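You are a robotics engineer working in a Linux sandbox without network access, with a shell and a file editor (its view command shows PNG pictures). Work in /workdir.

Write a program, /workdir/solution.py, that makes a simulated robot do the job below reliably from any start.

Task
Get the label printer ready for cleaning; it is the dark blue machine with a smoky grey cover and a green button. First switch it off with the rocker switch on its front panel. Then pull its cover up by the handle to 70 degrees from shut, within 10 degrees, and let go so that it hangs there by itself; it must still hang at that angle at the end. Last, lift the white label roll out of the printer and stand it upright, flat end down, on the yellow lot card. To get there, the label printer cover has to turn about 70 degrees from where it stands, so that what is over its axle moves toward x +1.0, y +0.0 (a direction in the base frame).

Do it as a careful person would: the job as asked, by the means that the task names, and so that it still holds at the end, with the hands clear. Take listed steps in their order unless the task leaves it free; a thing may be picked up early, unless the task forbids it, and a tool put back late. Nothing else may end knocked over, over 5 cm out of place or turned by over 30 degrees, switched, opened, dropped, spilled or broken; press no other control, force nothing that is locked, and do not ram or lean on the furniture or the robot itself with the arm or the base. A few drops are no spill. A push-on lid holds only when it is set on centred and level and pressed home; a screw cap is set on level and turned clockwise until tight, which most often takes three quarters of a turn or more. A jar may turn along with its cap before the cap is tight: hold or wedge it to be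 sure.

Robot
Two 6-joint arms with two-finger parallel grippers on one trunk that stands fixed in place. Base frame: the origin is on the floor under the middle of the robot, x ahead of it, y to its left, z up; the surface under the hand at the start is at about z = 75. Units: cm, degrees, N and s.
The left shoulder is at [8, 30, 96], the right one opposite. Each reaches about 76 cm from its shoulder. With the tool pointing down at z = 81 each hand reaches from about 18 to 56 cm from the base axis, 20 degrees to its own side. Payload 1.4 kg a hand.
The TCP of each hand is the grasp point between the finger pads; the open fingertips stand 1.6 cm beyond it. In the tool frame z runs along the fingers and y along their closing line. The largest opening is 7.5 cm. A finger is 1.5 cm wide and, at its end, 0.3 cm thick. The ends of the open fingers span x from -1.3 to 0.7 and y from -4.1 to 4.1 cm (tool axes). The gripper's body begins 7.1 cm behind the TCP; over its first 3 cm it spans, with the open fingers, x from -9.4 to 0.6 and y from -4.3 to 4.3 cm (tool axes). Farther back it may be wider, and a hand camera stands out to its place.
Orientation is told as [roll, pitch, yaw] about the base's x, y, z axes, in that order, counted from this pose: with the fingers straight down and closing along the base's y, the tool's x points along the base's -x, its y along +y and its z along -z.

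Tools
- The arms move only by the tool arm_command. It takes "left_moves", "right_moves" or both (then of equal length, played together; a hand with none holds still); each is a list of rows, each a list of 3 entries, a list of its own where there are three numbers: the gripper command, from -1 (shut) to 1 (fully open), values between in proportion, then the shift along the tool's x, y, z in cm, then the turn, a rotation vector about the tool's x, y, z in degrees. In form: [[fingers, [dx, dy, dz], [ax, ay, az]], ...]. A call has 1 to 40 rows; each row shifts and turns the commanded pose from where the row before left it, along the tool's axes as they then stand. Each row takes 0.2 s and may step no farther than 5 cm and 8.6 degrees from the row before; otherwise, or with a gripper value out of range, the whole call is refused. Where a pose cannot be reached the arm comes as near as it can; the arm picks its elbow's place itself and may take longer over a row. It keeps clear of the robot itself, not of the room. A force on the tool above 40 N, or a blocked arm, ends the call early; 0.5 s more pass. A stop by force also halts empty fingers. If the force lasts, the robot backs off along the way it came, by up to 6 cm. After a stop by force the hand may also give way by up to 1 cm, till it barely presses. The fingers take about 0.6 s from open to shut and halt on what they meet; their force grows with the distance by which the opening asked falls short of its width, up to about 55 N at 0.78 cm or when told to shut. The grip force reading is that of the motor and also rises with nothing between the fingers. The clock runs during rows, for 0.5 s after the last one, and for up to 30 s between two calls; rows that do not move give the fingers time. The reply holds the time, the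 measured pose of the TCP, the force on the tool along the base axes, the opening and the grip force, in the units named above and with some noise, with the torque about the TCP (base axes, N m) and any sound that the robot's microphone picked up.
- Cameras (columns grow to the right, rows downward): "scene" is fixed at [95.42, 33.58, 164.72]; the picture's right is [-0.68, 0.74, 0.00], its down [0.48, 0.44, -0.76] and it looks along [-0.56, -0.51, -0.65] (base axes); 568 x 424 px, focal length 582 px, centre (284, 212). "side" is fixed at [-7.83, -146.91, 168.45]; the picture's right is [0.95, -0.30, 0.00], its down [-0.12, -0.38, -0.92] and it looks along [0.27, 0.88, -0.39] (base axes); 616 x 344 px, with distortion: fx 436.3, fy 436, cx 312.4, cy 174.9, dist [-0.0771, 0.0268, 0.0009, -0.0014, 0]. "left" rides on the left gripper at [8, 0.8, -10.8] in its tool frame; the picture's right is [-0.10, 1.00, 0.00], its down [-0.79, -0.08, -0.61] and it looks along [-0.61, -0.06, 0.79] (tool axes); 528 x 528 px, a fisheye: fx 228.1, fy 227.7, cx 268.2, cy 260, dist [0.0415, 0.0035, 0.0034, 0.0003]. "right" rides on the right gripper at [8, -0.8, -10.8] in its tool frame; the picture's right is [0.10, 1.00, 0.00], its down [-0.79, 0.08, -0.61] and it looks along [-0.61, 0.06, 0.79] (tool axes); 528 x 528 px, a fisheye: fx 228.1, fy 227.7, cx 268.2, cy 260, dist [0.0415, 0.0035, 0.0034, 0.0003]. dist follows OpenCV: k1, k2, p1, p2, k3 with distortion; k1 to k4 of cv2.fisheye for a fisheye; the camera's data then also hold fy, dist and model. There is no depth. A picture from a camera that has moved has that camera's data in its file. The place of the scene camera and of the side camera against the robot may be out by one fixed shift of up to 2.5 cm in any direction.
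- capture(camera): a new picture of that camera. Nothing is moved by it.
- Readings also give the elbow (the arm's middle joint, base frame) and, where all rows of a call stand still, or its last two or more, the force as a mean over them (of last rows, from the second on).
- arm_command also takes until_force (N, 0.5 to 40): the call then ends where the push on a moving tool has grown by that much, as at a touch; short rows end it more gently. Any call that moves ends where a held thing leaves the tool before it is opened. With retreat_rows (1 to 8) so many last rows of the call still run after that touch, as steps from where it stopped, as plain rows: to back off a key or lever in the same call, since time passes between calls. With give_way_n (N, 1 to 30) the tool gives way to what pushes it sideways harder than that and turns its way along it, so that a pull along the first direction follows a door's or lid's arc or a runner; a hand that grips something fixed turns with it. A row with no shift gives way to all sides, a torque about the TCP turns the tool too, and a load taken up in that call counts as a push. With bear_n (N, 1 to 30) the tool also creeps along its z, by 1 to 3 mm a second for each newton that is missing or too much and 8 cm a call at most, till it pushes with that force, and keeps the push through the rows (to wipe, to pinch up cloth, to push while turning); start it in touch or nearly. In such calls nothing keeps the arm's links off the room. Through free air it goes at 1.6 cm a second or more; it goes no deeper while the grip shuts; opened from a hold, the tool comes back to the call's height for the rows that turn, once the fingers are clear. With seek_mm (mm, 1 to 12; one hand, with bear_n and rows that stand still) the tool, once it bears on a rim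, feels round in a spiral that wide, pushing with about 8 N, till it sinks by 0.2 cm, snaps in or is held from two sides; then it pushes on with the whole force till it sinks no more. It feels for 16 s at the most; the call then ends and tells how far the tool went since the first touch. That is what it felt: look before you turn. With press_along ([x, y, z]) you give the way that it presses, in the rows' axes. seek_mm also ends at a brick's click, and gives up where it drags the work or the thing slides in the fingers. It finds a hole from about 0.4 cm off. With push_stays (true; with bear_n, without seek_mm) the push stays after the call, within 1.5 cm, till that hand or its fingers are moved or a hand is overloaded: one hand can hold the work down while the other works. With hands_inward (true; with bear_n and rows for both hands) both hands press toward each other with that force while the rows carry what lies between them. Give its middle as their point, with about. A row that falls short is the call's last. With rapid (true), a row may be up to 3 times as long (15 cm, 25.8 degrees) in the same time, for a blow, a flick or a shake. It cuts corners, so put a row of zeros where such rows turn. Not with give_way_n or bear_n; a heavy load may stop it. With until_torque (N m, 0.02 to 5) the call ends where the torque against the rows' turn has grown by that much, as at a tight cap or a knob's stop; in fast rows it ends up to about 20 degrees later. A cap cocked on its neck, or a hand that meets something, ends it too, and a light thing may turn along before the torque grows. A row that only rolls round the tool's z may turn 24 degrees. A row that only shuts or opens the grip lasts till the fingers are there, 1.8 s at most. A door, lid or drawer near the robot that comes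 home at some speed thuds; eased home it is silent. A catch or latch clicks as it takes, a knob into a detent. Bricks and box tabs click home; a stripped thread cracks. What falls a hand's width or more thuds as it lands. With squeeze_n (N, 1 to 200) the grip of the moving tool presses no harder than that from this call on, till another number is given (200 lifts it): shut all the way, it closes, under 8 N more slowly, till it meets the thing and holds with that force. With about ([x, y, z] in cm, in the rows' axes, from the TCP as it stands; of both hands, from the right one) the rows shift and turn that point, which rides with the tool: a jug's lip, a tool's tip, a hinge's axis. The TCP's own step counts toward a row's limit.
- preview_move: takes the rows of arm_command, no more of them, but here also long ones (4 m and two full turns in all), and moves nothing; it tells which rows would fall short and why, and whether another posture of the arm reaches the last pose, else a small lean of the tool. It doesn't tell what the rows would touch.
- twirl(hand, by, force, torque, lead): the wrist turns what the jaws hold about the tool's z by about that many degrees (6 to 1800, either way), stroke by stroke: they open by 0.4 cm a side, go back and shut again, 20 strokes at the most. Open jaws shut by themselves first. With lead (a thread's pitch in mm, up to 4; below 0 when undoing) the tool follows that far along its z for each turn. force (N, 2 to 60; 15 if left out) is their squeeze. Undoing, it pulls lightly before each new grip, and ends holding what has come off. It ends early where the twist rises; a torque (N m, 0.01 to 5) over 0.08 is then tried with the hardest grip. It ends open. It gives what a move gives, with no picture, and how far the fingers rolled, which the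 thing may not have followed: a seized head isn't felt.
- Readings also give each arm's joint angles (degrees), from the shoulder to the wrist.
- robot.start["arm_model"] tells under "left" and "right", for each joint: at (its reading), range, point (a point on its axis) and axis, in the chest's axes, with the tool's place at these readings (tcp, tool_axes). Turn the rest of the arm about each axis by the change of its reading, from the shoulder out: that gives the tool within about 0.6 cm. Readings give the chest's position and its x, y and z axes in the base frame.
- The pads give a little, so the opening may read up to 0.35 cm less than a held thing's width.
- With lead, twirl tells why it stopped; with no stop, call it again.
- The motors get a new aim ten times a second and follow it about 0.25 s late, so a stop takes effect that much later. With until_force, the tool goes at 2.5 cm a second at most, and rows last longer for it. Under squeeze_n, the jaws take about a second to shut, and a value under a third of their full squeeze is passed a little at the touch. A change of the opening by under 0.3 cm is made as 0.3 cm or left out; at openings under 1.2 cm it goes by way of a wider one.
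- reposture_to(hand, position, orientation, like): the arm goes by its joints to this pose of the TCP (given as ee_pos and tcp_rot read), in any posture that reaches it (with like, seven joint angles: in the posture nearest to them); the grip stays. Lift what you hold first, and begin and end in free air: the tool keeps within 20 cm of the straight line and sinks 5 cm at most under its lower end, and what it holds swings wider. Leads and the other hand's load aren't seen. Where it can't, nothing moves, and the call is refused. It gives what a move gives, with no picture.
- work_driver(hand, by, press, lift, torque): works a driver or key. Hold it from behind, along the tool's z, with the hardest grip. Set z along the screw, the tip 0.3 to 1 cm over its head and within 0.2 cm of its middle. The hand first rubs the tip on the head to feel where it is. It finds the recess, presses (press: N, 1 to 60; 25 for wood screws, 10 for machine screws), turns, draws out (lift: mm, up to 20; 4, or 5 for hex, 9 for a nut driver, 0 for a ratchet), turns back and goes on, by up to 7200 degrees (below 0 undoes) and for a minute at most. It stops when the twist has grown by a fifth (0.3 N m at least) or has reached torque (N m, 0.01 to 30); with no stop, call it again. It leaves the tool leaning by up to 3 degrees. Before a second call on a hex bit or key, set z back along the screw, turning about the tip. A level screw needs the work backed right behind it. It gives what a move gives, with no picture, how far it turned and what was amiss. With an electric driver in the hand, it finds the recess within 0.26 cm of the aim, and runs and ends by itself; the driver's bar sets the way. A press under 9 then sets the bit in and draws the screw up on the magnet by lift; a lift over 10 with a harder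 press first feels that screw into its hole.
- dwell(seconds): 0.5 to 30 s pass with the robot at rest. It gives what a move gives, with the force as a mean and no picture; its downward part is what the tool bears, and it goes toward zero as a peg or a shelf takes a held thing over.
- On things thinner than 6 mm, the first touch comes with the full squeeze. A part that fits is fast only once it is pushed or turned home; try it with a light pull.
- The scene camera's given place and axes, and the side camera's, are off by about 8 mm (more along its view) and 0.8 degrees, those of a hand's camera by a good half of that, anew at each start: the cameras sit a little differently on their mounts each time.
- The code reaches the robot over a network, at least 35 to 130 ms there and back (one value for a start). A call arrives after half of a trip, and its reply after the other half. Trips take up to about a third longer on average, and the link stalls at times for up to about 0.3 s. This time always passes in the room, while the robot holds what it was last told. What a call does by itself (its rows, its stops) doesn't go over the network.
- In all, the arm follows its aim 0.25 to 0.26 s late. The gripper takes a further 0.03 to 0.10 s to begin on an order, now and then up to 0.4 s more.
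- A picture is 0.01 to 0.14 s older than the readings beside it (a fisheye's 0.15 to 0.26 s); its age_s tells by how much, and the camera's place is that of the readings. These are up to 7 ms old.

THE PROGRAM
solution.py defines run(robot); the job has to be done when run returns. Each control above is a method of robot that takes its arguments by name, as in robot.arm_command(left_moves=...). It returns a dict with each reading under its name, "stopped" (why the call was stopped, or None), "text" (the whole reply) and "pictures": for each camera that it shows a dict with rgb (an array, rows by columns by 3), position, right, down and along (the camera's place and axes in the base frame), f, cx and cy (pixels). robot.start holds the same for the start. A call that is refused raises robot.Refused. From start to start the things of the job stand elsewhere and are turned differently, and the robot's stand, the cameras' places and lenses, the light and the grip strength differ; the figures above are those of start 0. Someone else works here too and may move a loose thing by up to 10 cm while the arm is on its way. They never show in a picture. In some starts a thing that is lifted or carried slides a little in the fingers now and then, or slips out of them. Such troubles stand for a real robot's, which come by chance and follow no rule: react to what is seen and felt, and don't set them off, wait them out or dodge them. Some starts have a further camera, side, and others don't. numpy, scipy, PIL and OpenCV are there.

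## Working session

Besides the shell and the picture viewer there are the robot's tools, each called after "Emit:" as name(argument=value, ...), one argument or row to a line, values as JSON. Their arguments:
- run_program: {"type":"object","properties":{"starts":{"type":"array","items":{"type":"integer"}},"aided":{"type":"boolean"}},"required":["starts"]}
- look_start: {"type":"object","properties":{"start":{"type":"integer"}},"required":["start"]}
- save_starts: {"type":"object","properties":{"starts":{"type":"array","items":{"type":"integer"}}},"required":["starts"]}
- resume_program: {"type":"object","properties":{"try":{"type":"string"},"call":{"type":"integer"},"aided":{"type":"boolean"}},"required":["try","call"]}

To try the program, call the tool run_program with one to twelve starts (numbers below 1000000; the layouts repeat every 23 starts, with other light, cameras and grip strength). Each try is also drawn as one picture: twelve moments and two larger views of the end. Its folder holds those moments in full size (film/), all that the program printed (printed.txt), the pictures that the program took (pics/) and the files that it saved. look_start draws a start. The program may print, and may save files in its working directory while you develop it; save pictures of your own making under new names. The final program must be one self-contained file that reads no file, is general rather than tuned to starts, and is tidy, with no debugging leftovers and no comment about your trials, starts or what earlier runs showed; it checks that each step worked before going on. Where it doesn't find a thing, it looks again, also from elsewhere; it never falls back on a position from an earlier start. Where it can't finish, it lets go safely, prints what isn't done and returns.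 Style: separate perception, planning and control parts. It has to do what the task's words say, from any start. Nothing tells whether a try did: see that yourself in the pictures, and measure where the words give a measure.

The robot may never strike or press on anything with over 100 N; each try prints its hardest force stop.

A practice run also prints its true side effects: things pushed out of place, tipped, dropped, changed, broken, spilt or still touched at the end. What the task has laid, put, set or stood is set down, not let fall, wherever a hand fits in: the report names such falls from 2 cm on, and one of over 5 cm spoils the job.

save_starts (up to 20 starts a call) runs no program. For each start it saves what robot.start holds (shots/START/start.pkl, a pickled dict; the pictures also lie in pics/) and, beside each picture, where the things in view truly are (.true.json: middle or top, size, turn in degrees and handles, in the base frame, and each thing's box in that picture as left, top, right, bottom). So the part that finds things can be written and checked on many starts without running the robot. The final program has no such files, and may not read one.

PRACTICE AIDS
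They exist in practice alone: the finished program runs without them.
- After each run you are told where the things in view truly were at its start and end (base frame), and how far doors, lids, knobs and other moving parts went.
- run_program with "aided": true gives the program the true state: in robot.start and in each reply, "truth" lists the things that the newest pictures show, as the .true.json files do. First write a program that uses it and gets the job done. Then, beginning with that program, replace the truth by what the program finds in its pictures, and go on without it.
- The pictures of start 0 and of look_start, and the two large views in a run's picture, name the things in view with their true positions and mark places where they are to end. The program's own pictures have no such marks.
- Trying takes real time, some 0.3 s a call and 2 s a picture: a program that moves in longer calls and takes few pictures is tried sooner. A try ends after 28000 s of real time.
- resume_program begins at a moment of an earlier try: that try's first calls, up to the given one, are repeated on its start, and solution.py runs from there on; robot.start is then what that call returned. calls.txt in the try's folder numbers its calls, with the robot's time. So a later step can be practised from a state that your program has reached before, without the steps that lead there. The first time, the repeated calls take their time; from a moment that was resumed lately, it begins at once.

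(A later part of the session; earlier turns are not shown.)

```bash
    scores = cv2.matchTemplate(image, pattern.astype(np.float32), cv2.TM_CCOEFF_NORMED, mask=weight.astype(np.float32))
    return cv2.minMaxLoc(np.nan_to_num(scores, nan=0.0, posinf=0.0, neginf=0.0))[1::2]


# ---- Fitting a model's edges to a picture

class Edges:
    """Points on colour edges, each with the way the edge runs, the way across it and the colour step across."""

    def __init__(self):
        self.rows = []

    def point(self, place, along, across, before, after):
        self.rows.append((place, along, across, after - before))

    def line(self, start, end, across, before, after, spacing=0.5):
        start, end = np.asarray(start, float), np.asarray(end, float)
        count = max(2, round(np.linalg.norm(end - start) / spacing))
        for part in (np.arange(count) + 0.5) / count:
            self.point(start + part * (end - start), unit(end - start), across, before, after)

    def patch(self, patch, inside, outside, sides="lrtb", out=0.0):
        """The left, right, top and bottom sides of a part of the panel."""
        ((right, left), (low, high)), trim = patch, 0.25
        for side, start, end, across in (("l", (left, low + trim), (left, high - trim), Y),
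                                         ("r", (right, low + trim), (right, high - trim), -Y),
                                         ("t", (right + trim, high), (left - trim, high), SLOPE),
                                         ("b", (right + trim, low), (left - trim, low), -SLOPE)):
            if side in sides:
                self.line(on_panel(*start, out), on_panel(*end, out), across, inside, outside)

    def trace(self, view, reach):
        """Look `reach` pixels across each edge for its step: (points, pixels, normals, visible, found)."""
        points, along, across, steps = (np.array(column) for column in zip(*self.rows))
        pixels = view.pixels(points)
        tangents = unit(view.pixels(points + 0.05 * along) - pixels)
        normals = tangents[:, ::-1] * (1, -1)
        normals *= np.sign(np.sum((view.pixels(points + 0.05 * across) - pixels) * normals, -1))[:, None]
        offsets = np.arange(-reach - 1, reach + 1.01, 0.5)
        lines = pixels[:, None] + offsets[:, None] * normals[:, None]
        colours = sum(sample(view.picture.rgb, lines + side * tangents[:, None]) for side in (-1, 0, 1)) / 3
        change = colours[:, 4:] - colours[:, :-4]
        strength = np.einsum("nkc,nc->nk", change, unit(steps))
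        alike = (strength > 0.6 * np.linalg.norm(change, axis=-1))[:, 1:-1]
        peaks = (strength[:, 1:-1] >= strength[:, 2:]) & (strength[:, 1:-1] > strength[:, :-2]) & alike
        merit = peaks * np.minimum(strength[:, 1:-1] / np.linalg.norm(steps, axis=-1)[:, None], 0.7)
        rows, index = np.arange(len(points)), np.argmax(merit * np.exp(-0.7 * (offsets[3:-3] / reach) ** 2), axis=1)
        before, peak, after = (strength[rows, index + k] for k in range(3))
        offset = offsets[3:-3][index] + 0.25 * (after - before) / np.maximum(2 * peak - before - after, 1e-6)
        visible = view.shows(points[None])[0]
        found = visible & (merit[rows, index] > 0.1)
        return points, pixels + np.where(found, offset, 0.0)[:, None] * normals, normals, visible, found


def fit_camera(view, prior, points, pixels, normals, blur, sway=5.0, pivot=None):
    """The view with its camera moved so that the points fall on the lines through the pixels.

    The camera is kept near the prior: within about `sway` degrees, turned about the pivot or else on the spot."""
    pivot = prior.p if pivot is None else pivot

    def misfit(change):
        camera = view.camera.nudged(change)
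        gaps = np.sum((view.picture.project(camera, points) - pixels) * normals, -1)
        shift, swing = camera.inward(pivot) - prior.inward(pivot), turn_vector(camera.R @ prior.R.T)
        return np.concatenate([gaps / blur, shift / 1.5, swing / sway])

    return view.seen_from(view.camera.nudged(least_squares(misfit, np.zeros(6), loss="cauchy", max_nfev=20).x))


def fit_edges(view, prior, edges, reaches, least_share, least_count, **options):
    """The camera's exact pose against a model, or None if too few of the model's edge points are there."""
    for reach in reaches:
        points, pixels, normals, visible, found = edges.trace(view, reach)
        view = fit_camera(view, prior, points[found], pixels[found], normals[found], reach / 5, **options)
    good = np.sum(found & (np.abs(np.sum((view.pixels(points) - pixels) * normals, -1)) < 1.0))
    return view.camera if good >= max(least_count, least_share * visible.sum()) else None


def fit_level_thing(view, guess, edges_for, least_share, least_count):
    """The pose of a thing that stands level near a guess, or None."""
    prior = guess.inverse() @ view.camera
    camera = fit_edges(view.seen_from(prior), prior, edges_for(prior.p), (8, 5, 3, 2.5), least_share, least_count,
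                       sway=0.3, pivot=NONE)
    return None if camera is None else view.camera @ camera.inverse()


# ---- The gripper

def find_fingertip(picture, pixel):
    """Pixel place of a dark fingertip against a light ground, near `pixel`, or None."""
    (left, top), zoom = pixel.astype(int) - 26, 4
    window = cv2.GaussianBlur(picture.rgb[..., :2].mean(-1), (0, 0), 0.6)[top:top + 66, left:left + 52]
    window = cv2.resize(window, None, fx=zoom, fy=zoom, interpolation=cv2.INTER_CUBIC)
    dark, light = np.percentile(window, (6, 75))
    mask = cv2.morphologyEx((window < (dark + light) / 2).astype(np.uint8), cv2.MORPH_OPEN, np.ones((9, 9), np.uint8))
    labels = cv2.connectedComponents(mask)[1]
    if light < 1.5 * dark or not labels[-1].any():
        return None
    rows, columns = np.nonzero(labels == np.bincount(labels[-1][labels[-1] > 0]).argmax())
    near_end, farther = (np.sum(rows == rows.min() + zoom * depth) / zoom for depth in (2, 12))
    if rows.min() == 0 or near_end > 9 or not 6 < farther < 20:
        return None
    end = np.array([columns[rows < rows.min() + 2 * zoom].mean(), rows.min()])
    return (end + 0.5) / zoom - 0.5 + (left, top)


def measure_mount(picture, mount, opening):
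    """The camera's true pose on the hand, from where it sees the fingertips, or None."""
    points = on_both_fingers(FINGERTIP, opening)
    tips = [find_fingertip(picture, pixel) for pixel in picture.project(mount, points)]
    if any(tip is None for tip in tips):
        return None

    def misfit(change):
        gaps = (picture.project(mount.nudged(change), points) - tips).ravel()
        return np.concatenate([gaps / 0.3, change[:3] / 0.35, change[3:] / 0.4])

    return mount.nudged(least_squares(misfit, np.zeros(6)).x)


# ---- The printer

def printer_edges(eye, shut):
    """The printer's edges that show from the place `eye`, with the cover shut or raised."""
    edges = Edges()
    edges.patch(SWITCH_LABEL, WHITE, GREY)
    edges.patch(BUTTON_LABEL, WHITE, GREY, "lrb")
    edges.patch(DISPLAY, BLACK, GREY, out=DISPLAY_OUT)
    edges.patch(PLATE, GREY, BLUE, "t")
    if eye[0] < FOOT[0] - 1:
        edges.patch(PLATE, GREY, BLUE, "b")
        edges.line(FOOT - 10 * Y, FOOT + 10 * Y, -X - Z, BLUE, WOOD, 1.0)
    if eye[0] < 1:
        for side in (Y, -Y):
            edges.line(HEAD + 4.5 * side, HEAD + 10 * side, X + Z, BLUE, 0.5 * GREY)
    if shut:
        bar = HINGE + HANDLE
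        for side in np.outer((1, -1), unit(np.cross(bar - eye, Y))):
            edges.line(bar + BAR_RADIUS * side - 2.5 * Y, bar + BAR_RADIUS * side + 2.5 * Y, side, 0.5 * GREY, STEEL)
    elif eye[2] - RIM_HEIGHT > 0.17 * (BAY_BACK - eye[0]):
        for x, across, before, after in ((RIM_FRONT, X, 0.7 * GREY, BLUE), (BAY_FRONT, X, BLUE, 0.5 * BLUE),
                                         (BAY_BACK, -X, BLUE, 0.7 * BLUE)):
            edges.line((x, -9.5, RIM_HEIGHT), (x, 9.5, RIM_HEIGHT), across, before, after, 0.7)
        for y in (BAY_SIDE, -BAY_SIDE):
            edges.line((11, y, RIM_HEIGHT), (27.2, y, RIM_HEIGHT), -np.sign(y) * Y, BLUE, 0.6 * BLUE, 0.7)
    return edges


def match_panel(view):
    """The view with its camera roughly corrected by the panel's pattern of colours, and how alike that is."""
    step, play = 1 / 3, 15
    wide_left, wide_up = np.meshgrid(step * np.arange(-33 - play, 34 + play), step * np.arange(-16 - play, 19 + play))
    left, up = wide_left[play:-play, play:-play], wide_up[play:-play, play:-play]

    def within(patch, trim=0.0):
        (right_end, left_end), (low, high) = patch
        return (left > right_end + trim) & (left < left_end - trim) & (up > low + trim) & (up < high - trim)

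    pattern = np.tile(BLUE, left.shape + (1,))
    for patch, colour in ((PLATE, GREY), (SWITCH_LABEL, WHITE), (SWITCH, GREY), (BUTTON_LABEL, 0.8 * WHITE),
                          (DISPLAY, 2 * BLACK), (BUTTON, GREEN)):
        pattern[within(patch)] = colour
    pattern = cv2.GaussianBlur(colour_layers(pattern), (0, 0), 0.8)
    layers = colour_layers(cv2.GaussianBlur(view.picture.rgb, (0, 0), 0.8))
    likeness, matched = -1.0, None
    for scale in (0.86, 0.93, 1.0, 1.07, 1.15):
        for tilt in np.radians(np.arange(-9, 10, 3)):
            cos, sin = scale * np.cos(tilt), scale * np.sin(tilt)
            pixels = view.pixels(on_panel(cos * wide_left - sin * wide_up, sin * wide_left + cos * wide_up))
            score, (column, row) = best_match(sample(layers, pixels), pattern, ~within(DISPLAY, 0.3))
            if score > likeness:
                likeness, matched = score, pixels[row:row + left.shape[0]:8, column:column + left.shape[1]:11]
    points, pixels = on_panel(left[::8, ::11], up[::8, ::11]).reshape(-1, 3), matched.reshape(-1, 2)
    normals = np.repeat(np.eye(2), len(points), axis=0)
    return fit_camera(view, view.camera, np.tile(points, (2, 1)), np.tile(pixels, (2, 1)), normals, 8.0), likeness


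def locate_camera(view, shut):
    """The camera's true pose in the printer's frame, found near where the view has it, or None."""
    def fit(start):
        return fit_edges(start, view.camera, printer_edges(start.camera.p, shut), (14, 9, 6, 4, 2.5), 0.82, 110)

    camera = fit(view)
    if camera is None:
        rough, likeness = match_panel(view)
        camera = fit(rough) if likeness > 0.4 else None
    return camera


def find_printer(view):
    """The printer's pose in the base frame, tried behind each green spot of the view, or None."""
    greenness = colour_layers(cv2.GaussianBlur(view.picture.rgb, (0, 0), 1.0))[..., 1] * view.clear
    spots = cv2.GaussianBlur(greenness, (0, 0), 3) - cv2.GaussianBlur(greenness, (0, 0), 10)
    rows, columns = np.nonzero((spots == cv2.dilate(spots, np.ones((25, 25), np.uint8))) & (spots > 0.15))
    order = np.argsort(-spots[rows, columns])[:6]
    button = on_panel(*np.mean(BUTTON, axis=1), BUTTON_OUT)
    for yaw in (0, 25, -25):
        for pixel in zip(columns[order], rows[order]):
            ray = view.picture.ray(view.camera, pixel)
            if ray[2] > -0.2:
                continue
            spot = view.camera.p + ray * (TABLE_IN_BASE - TABLE + button[2] - view.camera.p[2]) / ray[2]
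            guess = Pose(spot - turn(Z * yaw) @ button, turn(Z * yaw))
            camera = locate_camera(view.seen_from(guess.inverse() @ view.camera), shut=True)
            if camera is not None:
                return view.camera @ camera.inverse()
    return None


def display_is_lit(view):
    (right, left), (low, high) = DISPLAY
    grid = on_panel(*np.meshgrid(np.arange(right + 0.4, left - 0.4, 0.1), np.arange(low + 0.4, high - 0.4, 0.1)),
                    DISPLAY_OUT)
    colours = view.colours(grid)
    return np.mean(colours[..., 1] - colours[..., 0] > 20) > 0.2


def measure_cover(view):
    """The raised cover's angle, from the size and place of its dark handle, or None."""
    step, play = 0.1, 15
    inner = np.s_[play:-play, play:-play]
    left, out = np.meshgrid(step * np.arange(-50 - play, 51 + play), step * np.arange(-18 - play, 13 + play))
    past_bend = np.maximum(np.stack([np.abs(left) - HANDLE_SPAN, out]) + HANDLE_BEND, 0)
    off_bar = np.abs(np.linalg.norm(past_bend, axis=0) - HANDLE_BEND)[inner]
    pattern, weight = np.clip((off_bar - 0.3) / 0.3, 0, 1), (off_bar < 0.9) | (out[inner] > -1)
    shut_grid = HANDLE + np.multiply.outer(left, Y) + np.multiply.outer(out, turn(Y * HANDLE_RISE) @ -X)
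    brightness = colour_layers(view.picture.rgb)[..., 0]
    best_score, best_angle = 0.72, None
    for angle in np.arange(10.0, 101.0):
        grid = cover_frame(angle).outward(shut_grid)
        score = best_match(sample(brightness, view.pixels(grid)), pattern, weight)[0]
        if score > best_score:
            best_score, best_angle = score, angle if view.shows(grid[inner]).mean() > 0.8 else None
    return best_angle


# ---- The roll and the card

def roll_edges(eye):
    edges, ground = Edges(), np.array([125.0, 125.0, 95.0])
    for angle in range(0, 360, 9):
        out, along = turn(Z * angle).T[:2]
        edges.point(CORE_RADIUS * out, along, out, BROWN, WHITE)
        faces_eye = (eye - ROLL_RADIUS * out) @ out > 0
        edges.point(ROLL_RADIUS * out, along, out, WHITE, 0.6 * WHITE + 0.4 * ground if faces_eye else ground)
    spread = np.degrees(np.arccos(min(1.0, ROLL_RADIUS / np.hypot(*eye[:2]))))
    if spread > 50:
        for side in (1, -1):
            out = turn(Z * (bearing(eye) + side * spread))[:, 0]
            edges.line(ROLL_RADIUS * out - 0.3 * Z, ROLL_RADIUS * out - 3.5 * Z, out, WHITE, ground, 0.4)
    return edges


def find_roll(view, xs, ys, floor):
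    """Middle of the top face of a roll that stands on `floor` within these bounds, or None."""
    step, wider = 0.2, np.array([-5.0, 5.0])
    grid = level_grid(xs + wider, ys + wider, floor + ROLL_HEIGHT, step)
    whiteness, visible = np.log(view.colours(grid).min(-1) + 12), view.shows(grid).astype(np.float32)
    across, along = np.meshgrid(*2 * [step * np.arange(-23, 24)])
    radius, sector = np.hypot(across, along), np.floor(np.arctan2(along, across) / np.pi * 3) % 6

    def mean(part):
        kernel = (part / part.sum()).astype(np.float32)
        share = cv2.filter2D(visible, -1, kernel, borderType=cv2.BORDER_CONSTANT)
        return np.ma.masked_array(cv2.filter2D(whiteness * visible, -1, kernel) / np.maximum(share, 0.01), share < 0.4)

    ring = np.ma.stack([mean((radius > 2.4) & (radius < 3.2) & (sector == k)) for k in range(6)])
    contrast = (ring.min(0) - mean(radius < 1.6)).filled(0.0) * (ring.count(0) >= 4)
    for _ in range(3):
        best = np.unravel_index(contrast.argmax(), contrast.shape)
        if contrast[best] < 0.25:
            break
        roll = fit_level_thing(view, Pose(grid[best]), roll_edges, 0.55, 36)
        if roll is not None and abs(roll.p[2] - grid[best][2]) < 1.5:
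            return roll.p
        contrast[np.linalg.norm(grid - grid[best], axis=-1) < 3] = 0
    return None


def card_edges(_eye):
    edges = Edges()
    for across, along in ((X, Y), (-X, Y), (Y, X), (-Y, X)):
        middle, half = across * np.append(CARD_SIZE, 0) / 2, along * (np.append(CARD_SIZE, 0) / 2 - 0.3)
        edges.line(middle - half, middle + half, across, YELLOW, WOOD, 0.3)
    return edges


def find_card(view, xs, ys):
    """The pose of the yellow card on the table within these bounds, or None."""
    step, wider = 0.25, np.array([-7.0, 7.0])
    grid = level_grid(xs + wider, ys + wider, TABLE, step)
    colours, visible = np.log(view.colours(grid) + 12), view.shows(grid)
    if visible.mean() < 0.05:
        return None
    yellowness = colours[..., :2].min(-1) - colours[..., 2]
    votes = (np.sign(yellowness - np.percentile(yellowness[visible], 70) - 0.2) * visible).astype(np.float32)
    offsets = level_grid((-7.5, 7.51), (-7.5, 7.51), 0.0, step)
    best_share, guess = 0.12, None
    for yaw in range(-90, 90, 5):
        inside = np.all(np.abs(offsets @ turn(Z * yaw))[..., :2] < CARD_SIZE / 2, axis=-1)
        shares = cv2.filter2D(votes, -1, (inside / inside.sum()).astype(np.float32), borderType=cv2.BORDER_CONSTANT)
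        if shares.max() > best_share:
            best_share, guess = shares.max(), Pose(grid[shares > shares.max() - 0.005][0], turn(Z * yaw))
    card = guess and fit_level_thing(view, guess, card_edges, 0.65, 35)
    return card if card and abs(card.p[2] - TABLE) < 2.5 else None


# ---- The arm's true pose

class Calibration:
    """Links the motors' readings to the hand's true pose in the printer's frame.

    The unknowns are six joint offsets and the printer's place and turn. Until the printer
    has been seen they are all zero, so that poses are those of the base frame."""

    def __init__(self, kinematics):
        self.kinematics = kinematics
        self.values = np.zeros(10)
        self.sightings = []

    @staticmethod
    def _printer(values):
        return Pose(values[6:9], turn(Z * values[9]))

    @property
    def printer(self):
        return self._printer(self.values)

    def place_printer(self, pose):
        self.values[6:] = *pose.p, bearing(pose.R[:, 0])

    def true_pose(self, reading, joints, values=None):
        values = self.values if values is None else values
        return self._printer(values).inverse() @ self.kinematics.bent(reading, joints, values[:6])

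    def command_for(self, pose, joints, force=NONE):
        """The pose to command, and the joints there, for the hand to stand at `pose` and push with `force`."""
        pose, offsets = self.printer @ pose, self.values[:6]
        joints = self.kinematics.solve(pose, joints + offsets)[0]
        bend = self.kinematics.bend_for(joints, self.printer.R @ force)
        told = np.clip(joints - offsets + bend, *self.kinematics.limits.T)
        return self.kinematics.bent(pose, joints, told - joints), told

    def heading_to(self, place):
        """The bearing of a place from the shoulder, which is where the arm reaches farthest."""
        return bearing(place - self.printer.inward(self.kinematics.points[0]))

    def reaches(self, pose, spare):
        """Whether the arm reaches `pose` with `spare` cm left over."""
        farther = self.printer @ pose.shifted(spare * turn(Z * self.heading_to(pose.p))[:, 0])
        joints = self.kinematics.solve(farther, self.kinematics.home)[0]
        reading = self.kinematics.bent(farther, joints, -self.values[:6])
        return self.kinematics.solve(reading, joints - self.values[:6])[1] < 0.05

    def learn(self, reading, joints, seen):
        """Take in a true pose that the camera has measured; the newest one counts most."""
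        self.sightings = self.sightings[-19:] + [(reading, joints, seen)]
        spreads = [0.4] * (len(self.sightings) - 1) + [0.04]

        def misfit(values):
            rows = [values[:6] / 3.0, [values[9] / 20.0]]
            for (*readings, measured), spread in zip(self.sightings, spreads):
                pose = self.true_pose(*readings, values)
                rows += [(pose.p - measured.p) / spread, turn_vector(pose.R @ measured.R.T) / (3 * spread)]
            return np.concatenate(rows)

        self.values = least_squares(misfit, self.values, max_nfev=15).x
EOF
cat > fin/3_plan.py <<'EOF'


# ==================================================================================================
# Planning
# ==================================================================================================

# Places to look from. The first two lists are in the base frame, the others in the printer's.
FINGER_VIEWS = [Pose((27, -42, 90), attitude(105)), Pose((30, -36, 92), attitude(112)),
                Pose((30, -24, 94), attitude(115, 20))]
SEARCH_VIEWS = [Pose((40, -12, 106), attitude(65)), Pose((36, -18, 104), attitude(60)),
                Pose((38, -35, 106), attitude(65, -10)), Pose((38, 5, 106), attitude(65, 25))]
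FRONT_VIEW = Pose((-6, 0, 26), attitude(38))
BAY_VIEWS = [Pose((4, 0, 22), attitude(53)), Pose((-2, 0, 24), attitude(56)), Pose((6, 3, 22), attitude(52, 10, 50))]
TABLE_VIEWS = [Pose((-12, 0, 18), attitude(88, 10)), Pose((-13, 10, 18), attitude(90, 35)),
               Pose((-11, -12, 20), attitude(92, 10))]

# Where the roll's middle and the card's may be: ranges in x and y.
BAY_AREA = (BAY_FRONT + ROLL_RADIUS, BAY_BACK - ROLL_RADIUS), (ROLL_RADIUS - BAY_SIDE, BAY_SIDE - ROLL_RADIUS)
TABLE_AREA = (-32, -5), (-18, 24)

PINCH_OPENING, PINCH_OFFSET, PINCH_CHORD = 4.2, 2.5, 2.9
EASY_X = 15.3  # here the roll is best within reach and still free of the bay's front wall

# Lower and upper corners of the boxes that the hand has to stay out of.
PRINTER_BOXES = np.array([((6.8, -11, TABLE), (BAY_FRONT, 11, RIM_HEIGHT + 0.2)),
                          ((BAY_FRONT, BAY_SIDE, TABLE), (29.5, 11, RIM_HEIGHT)),
                          ((BAY_FRONT, -11, TABLE), (29.5, -BAY_SIDE, RIM_HEIGHT)),
                          ((BAY_BACK, -11, TABLE), (29.5, 11, RIM_HEIGHT)),
                          ((3.2, -3, 6.0), (7, 3, 7.4)),
                          ((-3, -11, TABLE), (29.5, 11, BAY_FLOOR))])
COVER_BOX = np.array([((-20.5, -11.3, 0), (0, 11.3, 4))])


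def switch_pose(up, out):
    """The shut fingers' tip in line with the switch, `up` the panel from its pivot and `out` from the panel."""
    axes = attitude(50)
    return Pose(on_panel(np.mean(SWITCH[0]), up, out) - axes @ (FINGERTIP * (1, 0, 1)), axes)


def handle_pose(angle):
    """The hand round the handle's bar with the cover at `angle`."""
    axes = attitude(20 - 17 * angle / COVER_GOAL, 0, 90)
    return Pose(cover_frame(angle).outward(HANDLE), axes).backed(0.1)


def handle_angle(hand):
    """The cover's angle while the hand holds its bar."""
    return bearing((hand.p - HINGE)[[0, 2]] * (-1, 1)) - bearing(HANDLE[[0, 2]] * (-1, 1))


def opening_way(angle):
    return cover_frame(angle).R @ unit(np.cross(Y, HANDLE))


def pinch_pose(roll, dip, heading, side):
    """One finger in the roll's core and one outside its left (side 1) or right (side -1) wall.

    The slanting finger goes in until it takes up a chord of PINCH_CHORD across the core."""
    axes, end = attitude(dip, heading), FINGER_WIDTH * np.sin(np.radians(dip))
    depth = (PINCH_CHORD - end) * np.tan(np.radians(dip))
    corner = roll + turn(Z * heading) @ (PINCH_CHORD / 2 - end, side * PINCH_OFFSET, -depth)
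    return Pose(corner - axes @ FINGER[0], axes)


def hook_pose(roll, dip, heading, twist):
    """The shut fingers' tip dipped into the roll's core."""
    axes = attitude(dip, heading, twist)
    return Pose(roll + turn(Z * heading) @ (0.8, 0, -0.8) - axes @ (0.3, 0, 1.6), axes)


def steepest_dip(calibration, pose_at, highest, lowest=15.0):
    """The steepest dip up to `highest` at which the arm reaches pose_at(dip)."""
    if calibration.reaches(pose_at(highest), 0.6):
        return highest
    while highest - lowest > 1:
        dip = (lowest + highest) / 2
        lowest, highest = (dip, highest) if calibration.reaches(pose_at(dip), 0.6) else (lowest, dip)
    return lowest


def clearance(hand, opening, mount, cover):
    """The least distance of fingers, gripper, wrist and camera from the printer and its cover."""
    fingers = on_both_fingers(np.linspace(FINGER[0::2], FINGER[1::2], 8), opening).reshape(-1, 3)
    body = box_corners(np.linspace(-9.4, 0.6, 8), (-4.3, 0, 4.3), (-7.1, -8.6, -10.1))
    wrist = box_corners((-7.9, -0.9), (0,), (-12, -16, -20))
    camera = mount.outward(box_corners((-1.6, 0, 1.6), (-1.25, 1.25), (-1.6, 0.7)))
    points = hand.outward(np.vstack([fingers, body, wrist, camera]))

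    def distance(places, boxes):
        beyond = np.maximum(boxes[:, 0] - places[:, None], places[:, None] - boxes[:, 1])
        return np.min(np.linalg.norm(np.maximum(beyond, 0), axis=-1) + np.minimum(beyond.max(-1), 0))

    return min(distance(points, PRINTER_BOXES), distance(cover_frame(cover).inward(points), COVER_BOX))


def plan_pinch(calibration, mount, cover, roll):
    """(dip, heading, side) of the best pinch for a roll in the bay, or None if there is too little room."""
    best_merit, best = 0.0, None
    for heading in calibration.heading_to(roll) + np.arange(-24, 9, 8):
        for side in (1, -1):
            dip = steepest_dip(calibration, lambda d: pinch_pose(roll, d, heading, side), 54)
            room = clearance(pinch_pose(roll, dip, heading, side), PINCH_OPENING, mount, cover)
            merit = min(room, 2.2) + 0.08 * dip
            if room > 1.3 and dip > 41 and merit > best_merit:
                best_merit, best = merit, (dip, heading, side)
    return best


def plan_drag(calibration, mount, cover, roll):
    """Poses of the hand that hook into the roll's core and draw it to where it can be pinched."""
    heading = calibration.heading_to(roll)
    goal = np.array([EASY_X - 0.5, np.clip(roll[1] - 2, -3, 0), roll[2]])

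    def way(twist):
        places = np.linspace(roll, goal, 6)
        dips = [steepest_dip(calibration, lambda d: hook_pose(place, d, heading, twist), 55) for place in places]
        return [hook_pose(place, dip, heading, twist) for place, dip in zip(places, dips)]

    return max(way(90), way(-90), key=lambda poses: min(clearance(pose, 0, mount, cover) for pose in poses))


def plan_lift(calibration, roll, held):
    """Poses of the hand that raise the roll out of the bay; `held` is its pose in the hand."""
    hand = Pose(roll) @ held.inverse()
    top = np.array([max(EASY_X, roll[0] - 2.5), 0.75 * roll[1], RIM_HEIGHT + ROLL_HEIGHT + 3.5])
    across = unit(np.cross(Z, hand.R[:, 2]))

    def raised(lean):
        return Pose(top, turn(across * lean)) @ held.inverse()

    high = raised(steepest_dip(calibration, raised, 0, -20))
    return [hand.toward(high, 0.4), high]


def standing_pose(place, held, heading):
    """The hand's pose, aimed along `heading`, for the roll that it holds to stand upright on `place`."""
    hand = held.inverse()
    return Pose(place + ROLL_HEIGHT * Z, turn(Z * (heading - bearing(hand.R[:, 2])))) @ hand


def is_on_card(roll, card):
    return np.all(np.abs(card.inward(roll)[:2]) < (1.3, 2.7))
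EOF
cat > fin/4_ctl.py <<'EOF'


# ==================================================================================================
# Control
# ==================================================================================================

class Trouble(Exception):
    """A step cannot be finished."""


class Arm:
    """The right arm and its camera. Poses are true ones, in the printer's frame once that is known."""

    def __init__(self, robot):
        self.robot, self.reply = robot, robot.start
        self.kinematics = Kinematics(robot.start, "right")
        self.calibration = Calibration(self.kinematics)
        self.mount = self.reading.inverse() @ Picture(robot.start["pictures"]["right"]).reported
        self.told, self.told_opening = self.reading, FULL_OPENING
        self.lead = NONE  # how far the command has to lie beyond a goal, for the joints' friction

    @property
    def reading(self):
        axes = Rotation.from_euler("xyz", self.reply["right_tcp_rot"], degrees=True).as_matrix() @ TOOL_DOWN
        return Pose(self.reply["right_ee_pos"], axes)

    @property
    def joints(self):
        return np.array(self.reply["right_joint angles"], float)[self.kinematics.used]

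    @property
    def pose(self):
        return self.calibration.true_pose(self.reading, self.joints)

    @property
    def opening(self):
        return self.reply["right_gripper_width"]

    @property
    def clicked(self):
        return "click" in self.reply["text"]

    def _commands(self, way, force=NONE):
        commands, joints = [], self.joints
        for pose in way:
            command, joints = self.calibration.command_for(pose, joints, force)
            commands.append(command)
        return commands

    def _rows(self, commands, pace, turn_pace):
        rows, pose, fingers = [], self.told, 2 * self.told_opening / FULL_OPENING - 1
        for command in commands:
            shift, swing = command.p - pose.p, turn_vector(pose.R.T @ command.R)
            count = int(max(np.linalg.norm(shift) / pace, np.linalg.norm(swing) / turn_pace)) + 1
            for _ in range(count):
                rows.append([fingers, (pose.R.T @ shift / count).tolist(), (swing / count).tolist()])
                pose = Pose(pose.p + shift / count, pose.R @ turn(swing / count))
        return rows

    def _send(self, commands, pace, rest=1, **options):
        """Go through commanded poses at `pace` cm a row; False if the arm was stopped or fell short."""
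        rows = self._rows(commands + commands[-1:] * rest, pace, min(7.0, 4 * pace))
        for first in range(0, len(rows), 40):
            self.reply = self.robot.arm_command(right_moves=rows[first:first + 40], **options)
            if self.reply["stopped"] or "out of reach" in self.reply["text"]:
                self.told, self.lead = self.reading, NONE
                return False
        self.told = commands[-1]
        return True

    def can_go(self, *way):
        """Whether these poses are in reach and clear of the robot's own body."""
        rows = self._rows(self._commands(way), 400, 180)
        return "fall short" not in self.robot.preview_move(right_moves=rows)["text"]

    def move(self, *way, opening=None, pace=3.0):
        """Go through the poses in free air; False if the arm was stopped or fell short."""
        if opening is not None:
            self.told_opening = opening
        arrived = self._send(self._commands(way), pace)
        self.lead = self._capped(way[-1].p - self.pose.p) if arrived else NONE
        return arrived

    def push(self, pose, force):
        """Aim for a pose nearby and push beyond it with `force`; False if the arm was stopped."""
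        self.lead = NONE
        return self._send(self._commands([pose], force), 1.2)

    def step(self, pose):
        """One short, slow move with the lead as it stands."""
        return self._send(self._commands([pose.shifted(self.lead)]), 0.6)

    def creep(self, pose, stride=1.0, tries=3):
        """Go straight to a pose in short steps, learning the lead on the way; returns the distance left."""
        start = self.pose
        count = int(np.linalg.norm(pose.p - start.p) / stride) + 1
        for k in range(1, count + tries + 1):
            goal = start.toward(pose, min(1.0, k / count))
            if not self.step(goal):
                break
            miss = goal.p - self.pose.p
            if k >= count and np.linalg.norm(miss) < 0.2:
                break
            self.lead = self._capped(self.lead + 0.6 * miss)
        return np.linalg.norm(pose.p - self.pose.p)

    @staticmethod
    def _capped(lead):
        return lead / max(1.0, np.linalg.norm(lead) / 1.8)

    def sink(self, depth):
        """Go down by at most `depth`, until something bears the hand, and take the pressure off again."""
        start, heights = self.pose, []
        for drop in np.arange(0.4, depth, 0.4):
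            moved = self.step(start.shifted(-drop * Z))
            heights.append(self.pose.p[2])
            if not moved or len(heights) > 3 and heights[-4] - heights[-1] < 0.45:
                break
        self.step(start.shifted((self.pose.p[2] - start.p[2] - 0.2) * Z))

    def grip(self, opening, squeeze=200):
        self.told_opening = opening
        self._send([self.told], 1.0, rest=4, squeeze_n=squeeze)

    def look(self):
        picture = Picture(self.robot.capture(camera="right")["pictures"]["right"])
        return View.past_gripper(picture, self.mount, self.opening).seen_from(self.pose @ self.mount)

    def learn(self, camera):
        self.calibration.learn(self.reading, self.joints, camera @ self.mount.inverse())


class Job:
    """The steps of the job, each checked by the camera, and what is known about the things so far."""

    def __init__(self, robot):
        self.arm = Arm(robot)
        self.cover = 0.0  # the cover's angle
        self.card = None  # the card's pose where it was last seen
        self.held = None  # the roll's pose in the hand while it is held

    def go(self, *way, **options):
        if not self.arm.move(*way, **options) and np.linalg.norm(self.arm.pose.p - way[-1].p) > 3:
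            raise Trouble("the arm did not get where it had to go")

    def look(self):
        """A new view and whether the printer showed in it; if so, the hand's pose is corrected by it."""
        view = self.arm.look()
        if self.held is not None:
            view = view.without((self.arm.pose @ self.held).outward(roll_hull(0.3)))
        camera = locate_camera(view, shut=self.cover < 3)
        if camera is None:
            return view, False
        self.arm.learn(camera)
        return view.seen_from(camera), True

    def look_at_printer(self, pose, **options):
        """Go to a pose and get a view that shows the printer, from there or from farther back."""
        for distance in (0, 3, 6):
            self.go(pose.backed(distance), **options)
            view, located = self.look()
            if located:
                return view
        raise Trouble("the printer was lost from sight")

    # ---- Getting its bearings

    def find_bearings(self):
        arm = self.arm
        above = Pose(arm.pose.p + (-4, 0, 9), attitude(90))
        self.go(above, opening=3.5)
        for pose in FINGER_VIEWS:
            self.go(pose)
            mount = measure_mount(arm.look().picture, arm.mount, arm.opening)
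            if mount is not None:
                arm.mount = mount
                break
        self.go(above)
        for pose in SEARCH_VIEWS:
            self.go(pose)
            view = arm.look()
            printer = find_printer(view)
            if printer is not None:
                arm.calibration.place_printer(printer)
                arm.learn(printer.inverse() @ view.camera)
                return
        raise Trouble("the printer was not found")

    # ---- The switch

    def switch_off(self):
        pushes = 0
        while display_is_lit(self.look_at_printer(switch_pose(3, 5), opening=0)):
            if pushes == 4:
                raise Trouble("the display stays lit")
            self.push_switch(out=1.1 - 0.15 * pushes)
            pushes += 1

    def push_switch(self, out):
        """Set the fingertip behind the lever and push it down the panel, harder and harder, until it clicks."""
        arm = self.arm
        self.go(switch_pose(2.8, out + 0.4), pace=1.0)
        self.look()
        arm.creep(switch_pose(2.0, out), tries=2)
        arm.creep(switch_pose(1.0, out), tries=0)
        for force in range(2, 33, 2):
            up = (arm.pose.p - switch_pose(0, 0).p) @ SLOPE
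            inward = 0.1 if up > 0.5 else 0.3
            if up < -1.3 or not arm.push(switch_pose(min(0.8, up - 0.2), out), force * unit(-SLOPE - inward * FACING)):
                break
            if arm.clicked and force > 2:
                break
        arm.move(switch_pose(0.5, 1.3), pace=1.5)
        self.go(switch_pose(1.5, 3))

    # ---- The cover

    def raise_cover(self):
        """Bring the cover to its angle, unless it is seen to hang there."""
        for _ in range(4):
            if self.cover > 0 and abs(self.check_cover() - COVER_GOAL) < 5:
                return
            self.go(Pose((-4, 0, 20 + self.cover / 7), attitude(30)), opening=3)
            if self.take_handle():
                self.swing_cover()
            self.leave_handle()
        raise Trouble("the cover does not stay at its angle")

    def check_cover(self):
        """Measure the cover's angle; where its handle shows from nowhere, it is taken to be shut."""
        for pose in (FRONT_VIEW, Pose((1, 0, 29), attitude(20, 0, 90)), FRONT_VIEW.shifted((-2, -8, -3))):
            self.go(pose, opening=FULL_OPENING)
            angle = measure_cover(self.look()[0])
            if angle is not None:
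                break
        self.cover = angle or 0.0
        return self.cover

    def take_handle(self):
        grasp = handle_pose(self.cover)
        for distance in (7, 3.5):
            self.go(grasp.backed(distance))
            self.look()
        self.arm.creep(grasp, stride=1.2, tries=1)
        self.arm.grip(0, squeeze=25)
        return self.holds_handle()

    def holds_handle(self):
        return 0.4 < self.arm.opening < 1.6

    def swing_cover(self):
        """Follow the handle's arc, adding force for as long as the cover lags behind."""
        arm, force = self.arm, 0.0
        sense = np.sign(COVER_GOAL - self.cover)
        for _ in range(60):
            aim = self.cover + np.clip(COVER_GOAL + sense - self.cover, -3, 3)
            moved = arm.push(handle_pose(aim), force * opening_way(aim))
            self.cover = max(0.0, handle_angle(arm.pose))
            force += 0.5 * (aim - self.cover)
            if not (moved and self.holds_handle()) or abs(force) > 36 or sense * (COVER_GOAL - self.cover) < 0.7:
                break
        arm.push(arm.pose, NONE)

    def leave_handle(self):
        self.arm.grip(3)
        self.go(self.arm.pose.backed(8), pace=1.5)
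        self.go(Pose(self.arm.pose.p * (0, 0, 1) + (0, 0, 1), attitude(15, 0, 90)))

    # ---- The roll

    def move_roll(self):
        self.search_table(self.sees_card, "the lot card was not found")
        roll = None
        for _ in range(8):
            if roll is None:
                roll = self.search_roll()
            if roll[0] > BAY_FRONT:
                self.fetch_from_bay(roll)
            elif is_on_card(roll, self.card):
                return
            else:
                self.fetch_from_table(roll)
            roll = self.set_down() if self.held is not None else None
        raise Trouble("the roll does not get onto the card")

    def sees_card(self, view):
        card = find_card(view, *TABLE_AREA)
        self.card = card or self.card
        return card

    def sees_roll_on_table(self, view):
        """The roll's place if it stands on the table and the card is seen too."""
        roll = find_roll(view, *TABLE_AREA, TABLE)
        return roll if roll is not None and self.sees_card(view.without(roll + roll_hull(0.1))) else None

    def search_table(self, sees, complaint):
        for pose in TABLE_VIEWS:
            self.go(pose, opening=FULL_OPENING)
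            found = sees(self.look()[0])
            if found is not None:
                return found
        raise Trouble(complaint)

    def search_roll(self):
        for pose in BAY_VIEWS:
            self.go(pose, opening=FULL_OPENING)
            roll = find_roll(self.look()[0], *BAY_AREA, BAY_FLOOR)
            if roll is not None:
                return roll
        return self.search_table(self.sees_roll_on_table, "the roll is not seen standing in the bay or on the table")

    def look_again(self, roll):
        """The roll's place from close by, or None if it is no longer about where it was."""
        around = np.array([-1.0, 1.0])
        seen = find_roll(self.look()[0], roll[0] + around, roll[1] + around, roll[2] - ROLL_HEIGHT)
        return seen if seen is not None and np.linalg.norm(seen - roll) < 1.8 else None

    def fetch_from_bay(self, roll):
        """Lift the roll out, or else draw it nearer if the hand cannot yet pinch it."""
        arm = self.arm
        pinch = plan_pinch(arm.calibration, arm.mount, self.cover, roll)
        if pinch is None:
            self.drag(roll)
        elif self.pinch(roll, *pinch):
            roll = arm.pose.outward(self.held.p)
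            if self.carry(*plan_lift(arm.calibration, roll, self.held), pace=1.0):
                self.carry(standing_pose(np.array([1.0, 0.0, RIM_HEIGHT + 4]), self.held, 15), pace=2.0)

    def fetch_from_table(self, roll):
        held = pinch_pose(NONE, 52, 0, -1).inverse()
        if self.pinch(roll, 52, self.free_heading(roll - ROLL_HEIGHT * Z, held), -1):
            self.carry(self.arm.pose.shifted(9 * Z), pace=1.0)

    def drag(self, roll):
        arm = self.arm
        way = plan_drag(arm.calibration, arm.mount, self.cover, roll)
        self.go(Pose((8, 0, 21), way[0].R), way[0].backed(6).shifted(Z), opening=0)
        seen = self.look_again(roll)
        if seen is not None:
            arm.creep(way[0].shifted(seen - roll).backed(2).shifted(0.5 * Z), stride=1.5)
            arm.creep(way[0].shifted(seen - roll), tries=1)
            for pose in way[1:]:
                arm.creep(pose, stride=1.2, tries=0)
        self.go(arm.pose.shifted(3 * Z), Pose((7, 0, 21), arm.pose.R), pace=1.5)

    def pinch(self, roll, dip, heading, side):
        """Pinch the roll's wall; where that fails, the hand is drawn back open."""
        arm = self.arm
        ready = pinch_pose(roll, dip, heading, side).backed(6).shifted(Z)
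        self.go(ready.shifted(4 * Z), ready, opening=PINCH_OPENING)
        roll = self.look_again(roll)
        if roll is not None:
            grasp = pinch_pose(roll, dip, heading, side)
            arm.creep(grasp.backed(2.5).shifted(0.3 * Z), stride=1.5)
            if arm.creep(grasp, stride=0.9, tries=1) < 1.0:
                arm.grip(0, squeeze=35)
                if 1.5 < arm.opening < 3.0:
                    self.held = grasp.inverse() @ Pose(roll + 0.1 * side * grasp.R[:, 1])
                    return True
                arm.grip(PINCH_OPENING)
        self.go(ready, ready.shifted(4 * Z), pace=1.5)
        return False

    def carry(self, *way, **options):
        """Move with the roll; False if it has left the fingers."""
        arrived = self.arm.move(*way, **options)
        if not arrived:
            self.arm.grip(0, squeeze=35)
        if self.arm.opening < 1.0:
            self.held = None
            self.go(self.arm.pose.shifted(3 * Z - 2 * X), opening=PINCH_OPENING, pace=1.5)
        elif not arrived and np.linalg.norm(self.arm.pose.p - way[-1].p) > 2:
            raise Trouble("the arm was stopped while it carried the roll")
        return self.held is not None

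    def free_heading(self, place, held):
        """The straightest heading at which the hand can work at a place on the table, well clear of the robot."""
        for heading in range(40, 121, 8):
            low = standing_pose(place - 2.5 * X - Z, held, heading)
            if self.arm.can_go(low.shifted(11 * Z), low):
                return heading
        raise Trouble("the place on the table is out of reach")

    def hover(self, height):
        """Hold the roll over the card and look at that again; True if it lies right below."""
        place = self.card.p
        pose = standing_pose(place + height * Z, self.held, self.free_heading(place, self.held))
        return self.carry(pose, pace=2.0) and self.sees_card(self.look()[0]) and \
            np.linalg.norm(self.card.p - place) < 2.5

    def set_down(self):
        """Stand the held roll on the card; returns where it is then seen, or None."""
        arm = self.arm
        for height in (9, 9, 14, 9):
            if self.held is None or self.hover(height) and height < 10:
                break
        if self.held is None:
            return None
        standing = standing_pose(self.card.p, self.held, bearing(arm.pose.R[:, 2]))
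        if not self.carry(standing.shifted(4 * Z), pace=1.0):
            return None
        arm.creep(standing.shifted(1.8 * Z))
        self.release_roll(4.5)
        return self.sees_roll_on_table(self.look()[0])

    def release_roll(self, depth):
        """Lower the roll until it stands, open the fingers and raise them out of it."""
        arm = self.arm
        arm.sink(depth)
        arm.grip(PINCH_OPENING)
        self.held, start = None, arm.pose
        arm.step(start.backed(1).shifted(2.5 * Z))
        self.go(start.backed(2).shifted(10 * Z), pace=2.0)

    # ---- The end

    def let_go(self):
        """Put down or release whatever the hand holds, and draw it back."""
        arm = self.arm
        if self.held is not None:
            self.release_roll(arm.pose.p[2] - TABLE)
        else:
            arm.push(arm.pose, NONE)
            arm.grip(max(3.0, arm.opening))
            arm.move(arm.pose.backed(5), pace=1.0)


def run(robot):
    job = Job(robot)
    steps = [("finding the printer", job.find_bearings),
             ("switching the printer off", job.switch_off),
             ("raising the cover", job.raise_cover),
             ("standing the roll on the lot card", job.move_roll),
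             ("making sure that the cover still hangs at its angle", job.raise_cover)]
    for number, (_, step) in enumerate(steps):
        try:
            step()
        except (Trouble, robot.Refused) as trouble:
            print("Stopped:", trouble)
            print("Not done:", "; ".join(name for name, _ in steps[number:]))
            try:
                job.let_go()
            except (Trouble, robot.Refused) as more:
                print("The hand could not be drawn back:", more)
            return
    print("The printer is off, its cover hangs at %.0f degrees and the roll stands on the lot card." % job.cover)
EOF
cat > dbg.py <<'EOF'


import pickle, time
np.set_printoptions(precision=2,suppress=True,linewidth=250)
LOG=open('log.txt','w'); SHOTS=[]
def log(*a): print(*a,file=LOG,flush=True)
def _fmt(x):
    if isinstance(x,Pose): return 'P%s/%s'%(x.p,turn_vector(x.R).round())
    if isinstance(x,(tuple,list)): return '('+' '.join(_fmt(i) for i in x)+')'
    if isinstance(x,(View,Picture,Calibration)) or callable(x): return '.'
    return '%.2f'%x if isinstance(x,float) else str(x)
_send0=Arm._send
def _send1(s,*a,**k):
    ok=_send0(s,*a,**k); L=s.reply; P=s.pose
    log('t',L['clock'],'at',P.p,'dip %.0f h %.0f'%(np.degrees(-np.arcsin(P.R[2,2])),bearing(P.R[:,2])),'lag',(s.reading.p-s.told.p).round(1),'F',np.round(L['right_wrist_force']).astype(int),'w',L['right_gripper_width'],L['stopped'] or '',[l for l in L['text'].split('\n') if not l.startswith(('left_','right_','chest','clock','right joints'))] or '')
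    return ok
Arm._send=_send1
def _look(s):
    r=s.robot.capture(camera='right'); pic=Picture(r['pictures']['right']); c=s.pose@s.mount; truth=r.get('truth') or []
    e=dict(data=r['pictures']['right'],camera=(c.p,c.R),mount=(s.mount.p,s.mount.R),w=s.opening,truth=truth,values=s.calibration.values,sightings=[((v[0].p,v[0].R),v[1],(v[2].p,v[2].R)) for v in s.calibration.sightings],reply={k:v for k,v in s.reply.items() if k!='pictures'})
    pickle.dump(e,open('shot%03d.pkl'%len(SHOTS),'wb')); SHOTS.append(0)
    for t in truth:
        if t['name']=='label printer cover': s.P0=np.array(t['pivot'])-HINGE
    P=getattr(s,'P0',NONE)
    log('  shot',len(SHOTS)-1,*['%s %s'%(t['name'][-6:],t['now']) if 'now' in t else '%s %s %s'%(t['name'][-4:],np.array(t['centre'])-P+(2.75*Z if 'roll' in t['name'] else 0),t.get('tilt')) for t in truth if t['name'] in('label printer cover','label printer power switch','started label roll','lot card')])
    return View.past_gripper(pic,s.mount,s.opening).seen_from(c)
Arm.look=_look
def _wrap(f,name,show=True):
    def g(*a,**k):
        if not show: log('==',name,*[_fmt(x) for x in a[1:]])
        r=f(*a,**k)
        if show: log('    ',name,'->',_fmt(r))
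        return r
    return g
for _n in ('find_printer','display_is_lit','measure_cover','find_roll','find_card','plan_pinch','measure_mount'): globals()[_n]=_wrap(globals()[_n],_n)
for _n in ('switch_off','push_switch','raise_cover','take_handle','swing_cover','leave_handle','move_roll','search_roll','drag','pinch','hover','set_down','release_roll','fetch_from_table','let_go'): setattr(Job,_n,_wrap(getattr(Job,_n),_n,False))
_loc=locate_camera
def locate_camera(v,shut):
    c=_loc(v,shut); log('     locate',c and '%s %s'%(c.p-v.camera.p,turn_vector(c.R@v.camera.R.T).round(1))); return c
EOF
cat > mk.sh <<'EOF'
cd /workdir; cat fin/1_geom.py fin/2_perc.py fin/3_plan.py fin/4_ctl.py "$@" > solution.py; python3 -m py_compile solution.py
EOF
cat > dv.py <<'EOF'
import pickle, glob, json, sys, time
for _f in sorted(glob.glob('/workdir/fin/*.py')): exec(compile(open(_f).read(),_f,'exec'))
from mont import mont
np.set_printoptions(precision=2,suppress=True,linewidth=200)
def P0(st):
    for f in glob.glob(f'/workdir/shots/{st%23}/pics/*.true.json'):
        for t in json.load(open(f))['things']:
            if t['name']=='label printer cover': return np.array(t['pivot'])-[29.4,0,10.3]
s0=pickle.load(open('/workdir/shots/0/start.pkl','rb'))
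class _R: start=s0
MOUNT=Arm(_R).mount
def shot(run,k):
    e=pickle.load(open(f'/workdir/runs/{run}/shot{k:03d}.pkl','rb'))
    return View.past_gripper(Picture(e['data']),Pose(*e['mount']),e['w']).seen_from(Pose(*e['camera'])),e
def draw(view,edges=None,z=1.5):
    im=(255*(view.picture.rgb/255)**.7*(0.6+0.4*view.clear[...,None])).astype(np.uint8)[...,::-1]; im=cv2.resize(im,None,fx=z,fy=z,interpolation=cv2.INTER_CUBIC)
    if edges:
        pts,pix,nor,vis,fo=edges.trace(view,2.5)
        for u,q,v,f in zip(view.pixels(pts),pix,vis,fo):
            cv2.circle(im,tuple(((u+.5)*z-.5).round().astype(int)),1,(0,255,255) if f and np.linalg.norm(u-q)<1 else (0,0,255) if v else (255,0,0),-1)
    return im
EOF
bash mk.sh dbg.py; cat > p1.py <<'EOF'
from dv import *
K=Kinematics(s0,'right'); C=Calibration(K)
for P in ((48.8,-10),(48.8,-5),(43.8,-15),(48.8,-20)):
    C.values[6:9]=(*P,81.4); print(P)
    for x in (14,15,16,17,18,20,22,24):
        o=[]
        for y in (6,3,0,-3,-6):
            r=np.array([x,y,8.9]); p=plan_pinch(C,MOUNT,70,r)
            if p: o.append('d%.0f h%3.0f s%2d c%.1f'%(*p,clearance(pinch_pose(r,*p),4.2,MOUNT,70)))
            else:
                w=plan_drag(C,MOUNT,70,r); o.append('  drag d%.0f%s c%.1f'%(np.degrees(-np.arcsin(w[0].R[2,2])),'+' if w[0].R[1,0]>0 else '-',min(clearance(p,0,MOUNT,70) for p in w)))
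        print('  ',x,' | '.join(o))
EOF
time python3 p1.py
```

```text
(48.8, -10)
   14   drag d55+ c1.1 | d54 h 14 s-1 c1.3 | d54 h 11 s-1 c1.3 |   drag d55+ c1.0 | d54 h-10 s 1 c1.3
   15 d50 h 16 s-1 c1.9 | d52 h 14 s-1 c2.0 | d54 h 19 s-1 c2.1 | d53 h  0 s 1 c1.9 | d54 h -2 s 1 c1.9
   16 d47 h  8 s-1 c2.3 | d50 h  5 s-1 c2.6 | d53 h  3 s-1 c2.7 | d53 h  8 s 1 c2.2 | d54 h  5 s 1 c2.4
   17 d45 h  7 s-1 c1.9 | d47 h -3 s-1 c2.3 | d50 h  2 s-1 c2.3 | d50 h  8 s 1 c2.4 | d53 h 13 s 1 c2.1
   18 d42 h -1 s-1 c1.5 | d45 h -3 s-1 c1.8 | d47 h -6 s-1 c1.9 | d49 h  8 s 1 c1.5 | d50 h  5 s 1 c1.5
   20   drag d47+ c1.5 |   drag d50+ c1.4 |   drag d52+ c1.4 |   drag d54+ c1.4 |   drag d55- c0.9
   22   drag d42+ c1.5 |   drag d45+ c1.4 |   drag d48+ c1.4 |   drag d49+ c1.3 |   drag d51- c0.9
   24   drag d37+ c1.5 |   drag d40+ c1.0 |   drag d42+ c0.8 |   drag d44+ c0.8 |   drag d46- c0.9
(48.8, -5)
   14   drag d55+ c1.1 |   drag d55+ c1.1 |   drag d55+ c1.1 |   drag d55+ c1.0 |   drag d55- c0.4
   15 d44 h 20 s-1 c1.6 | d48 h 18 s-1 c1.8 | d50 h 15 s-1 c1.9 | d49 h  5 s 1 c1.4 | d52 h  2 s 1 c1.7
   16 d42 h 12 s-1 c1.3 | d45 h  9 s-1 c1.9 | d49 h  7 s-1 c2.5 | d47 h  5 s 1 c2.1 | d50 h  2 s 1 c2.4
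   17   drag d49+ c1.6 | d43 h  9 s-1 c1.5 | d46 h  7 s-1 c2.0 | d47 h 12 s 1 c2.1 | d49 h 10 s 1 c2.2
   18   drag d46+ c1.2 |   drag d49+ c1.5 | d43 h -2 s-1 c1.5 | d45 h 12 s 1 c1.4 | d45 h  1 s 1 c1.7
   20   drag d42+ c1.5 |   drag d45+ c1.3 |   drag d48+ c1.5 |   drag d51+ c1.4 |   drag d53- c0.8
   22   drag d37+ c1.5 |   drag d40+ c0.7 |   drag d43+ c0.9 |   drag d46+ c0.9 |   drag d48- c0.8
   24   drag d31+ c1.5 |   drag d35+ c0.4 |   drag d38- c0.8 |   drag d41- c0.8 |   drag d43- c0.8
(43.8, -15)
   14 d54 h 14 s-1 c1.3 | d54 h 11 s-1 c1.3 |   drag d55+ c1.0 | d54 h-11 s 1 c1.3 | d54 h-14 s 1 c1.3
   15 d54 h 14 s-1 c2.1 | d54 h 19 s-1 c2.1 | d54 h 16 s-1 c2.1 | d54 h-11 s 1 c2.0 | d54 h-14 s 1 c2.1
   16 d54 h -3 s-1 c2.5 | d54 h -6 s-1 c2.4 | d54 h -8 s 1 c2.9 | d54 h-11 s 1 c2.7 | d54 h-15 s 1 c2.4
   17 d54 h -3 s-1 c2.5 | d54 h -6 s-1 c2.7 | d54 h -9 s-1 c2.7 | d54 h -4 s 1 c2.4 | d54 h  1 s 1 c2.4
   18 d54 h -3 s-1 c1.7 | d54 h -6 s-1 c1.8 | d54 h -9 s-1 c1.8 | d54 h  4 s 1 c1.5 | d54 h  1 s 1 c1.5
   20   drag d55+ c1.4 |   drag d55+ c1.4 |   drag d55+ c1.4 |   drag d55+ c1.3 |   drag d55- c1.0
   22   drag d55+ c1.4 |   drag d55+ c1.4 |   drag d55+ c1.4 |   drag d55+ c1.3 |   drag d55- c1.0
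   24   drag d54- c0.8 |   drag d55- c0.8 |   drag d55+ c1.0 |   drag d55+ c1.3 |   drag d55- c1.0
(48.8, -20)
   14   drag d55+ c1.0 | d54 h 13 s-1 c1.3 | d54 h-14 s 1 c1.3 |   drag d55+ c0.9 | d54 h-12 s 1 c1.3
   15 d54 h 15 s-1 c2.1 | d54 h 13 s-1 c2.1 | d54 h 18 s-1 c2.1 | d54 h-17 s 1 c2.1 | d54 h-20 s 1 c2.1
   16 d54 h -9 s-1 c2.2 | d54 h -4 s-1 c2.6 | d54 h -6 s 1 c2.8 | d54 h -9 s 1 c2.9 | d54 h-12 s 1 c2.6
   17 d53 h -1 s-1 c2.5 | d54 h-12 s-1 c2.7 | d54 h-15 s-1 c2.6 | d54 h -1 s 1 c2.4 | d54 h -4 s 1 c2.4
   18 d50 h -9 s-1 c1.8 | d53 h -4 s-1 c1.8 | d54 h -7 s-1 c1.8 | d54 h  7 s 1 c1.5 | d54 h  4 s 1 c1.5
   20   drag d54+ c1.4 |   drag d55+ c1.3 |   drag d55+ c1.3 |   drag d55+ c1.3 |   drag d55- c1.3
   22   drag d50+ c1.4 |   drag d51+ c1.3 |   drag d53+ c1.3 |   drag d54+ c1.3 |   drag d54- c1.3
   24   drag d45+ c1.3 |   drag d47+ c1.3 |   drag d48+ c1.3 |   drag d49+ c1.3 |   drag d49- c1.3
real	1m15.016s
user	1m15.013s
sys	0m0.081s
```

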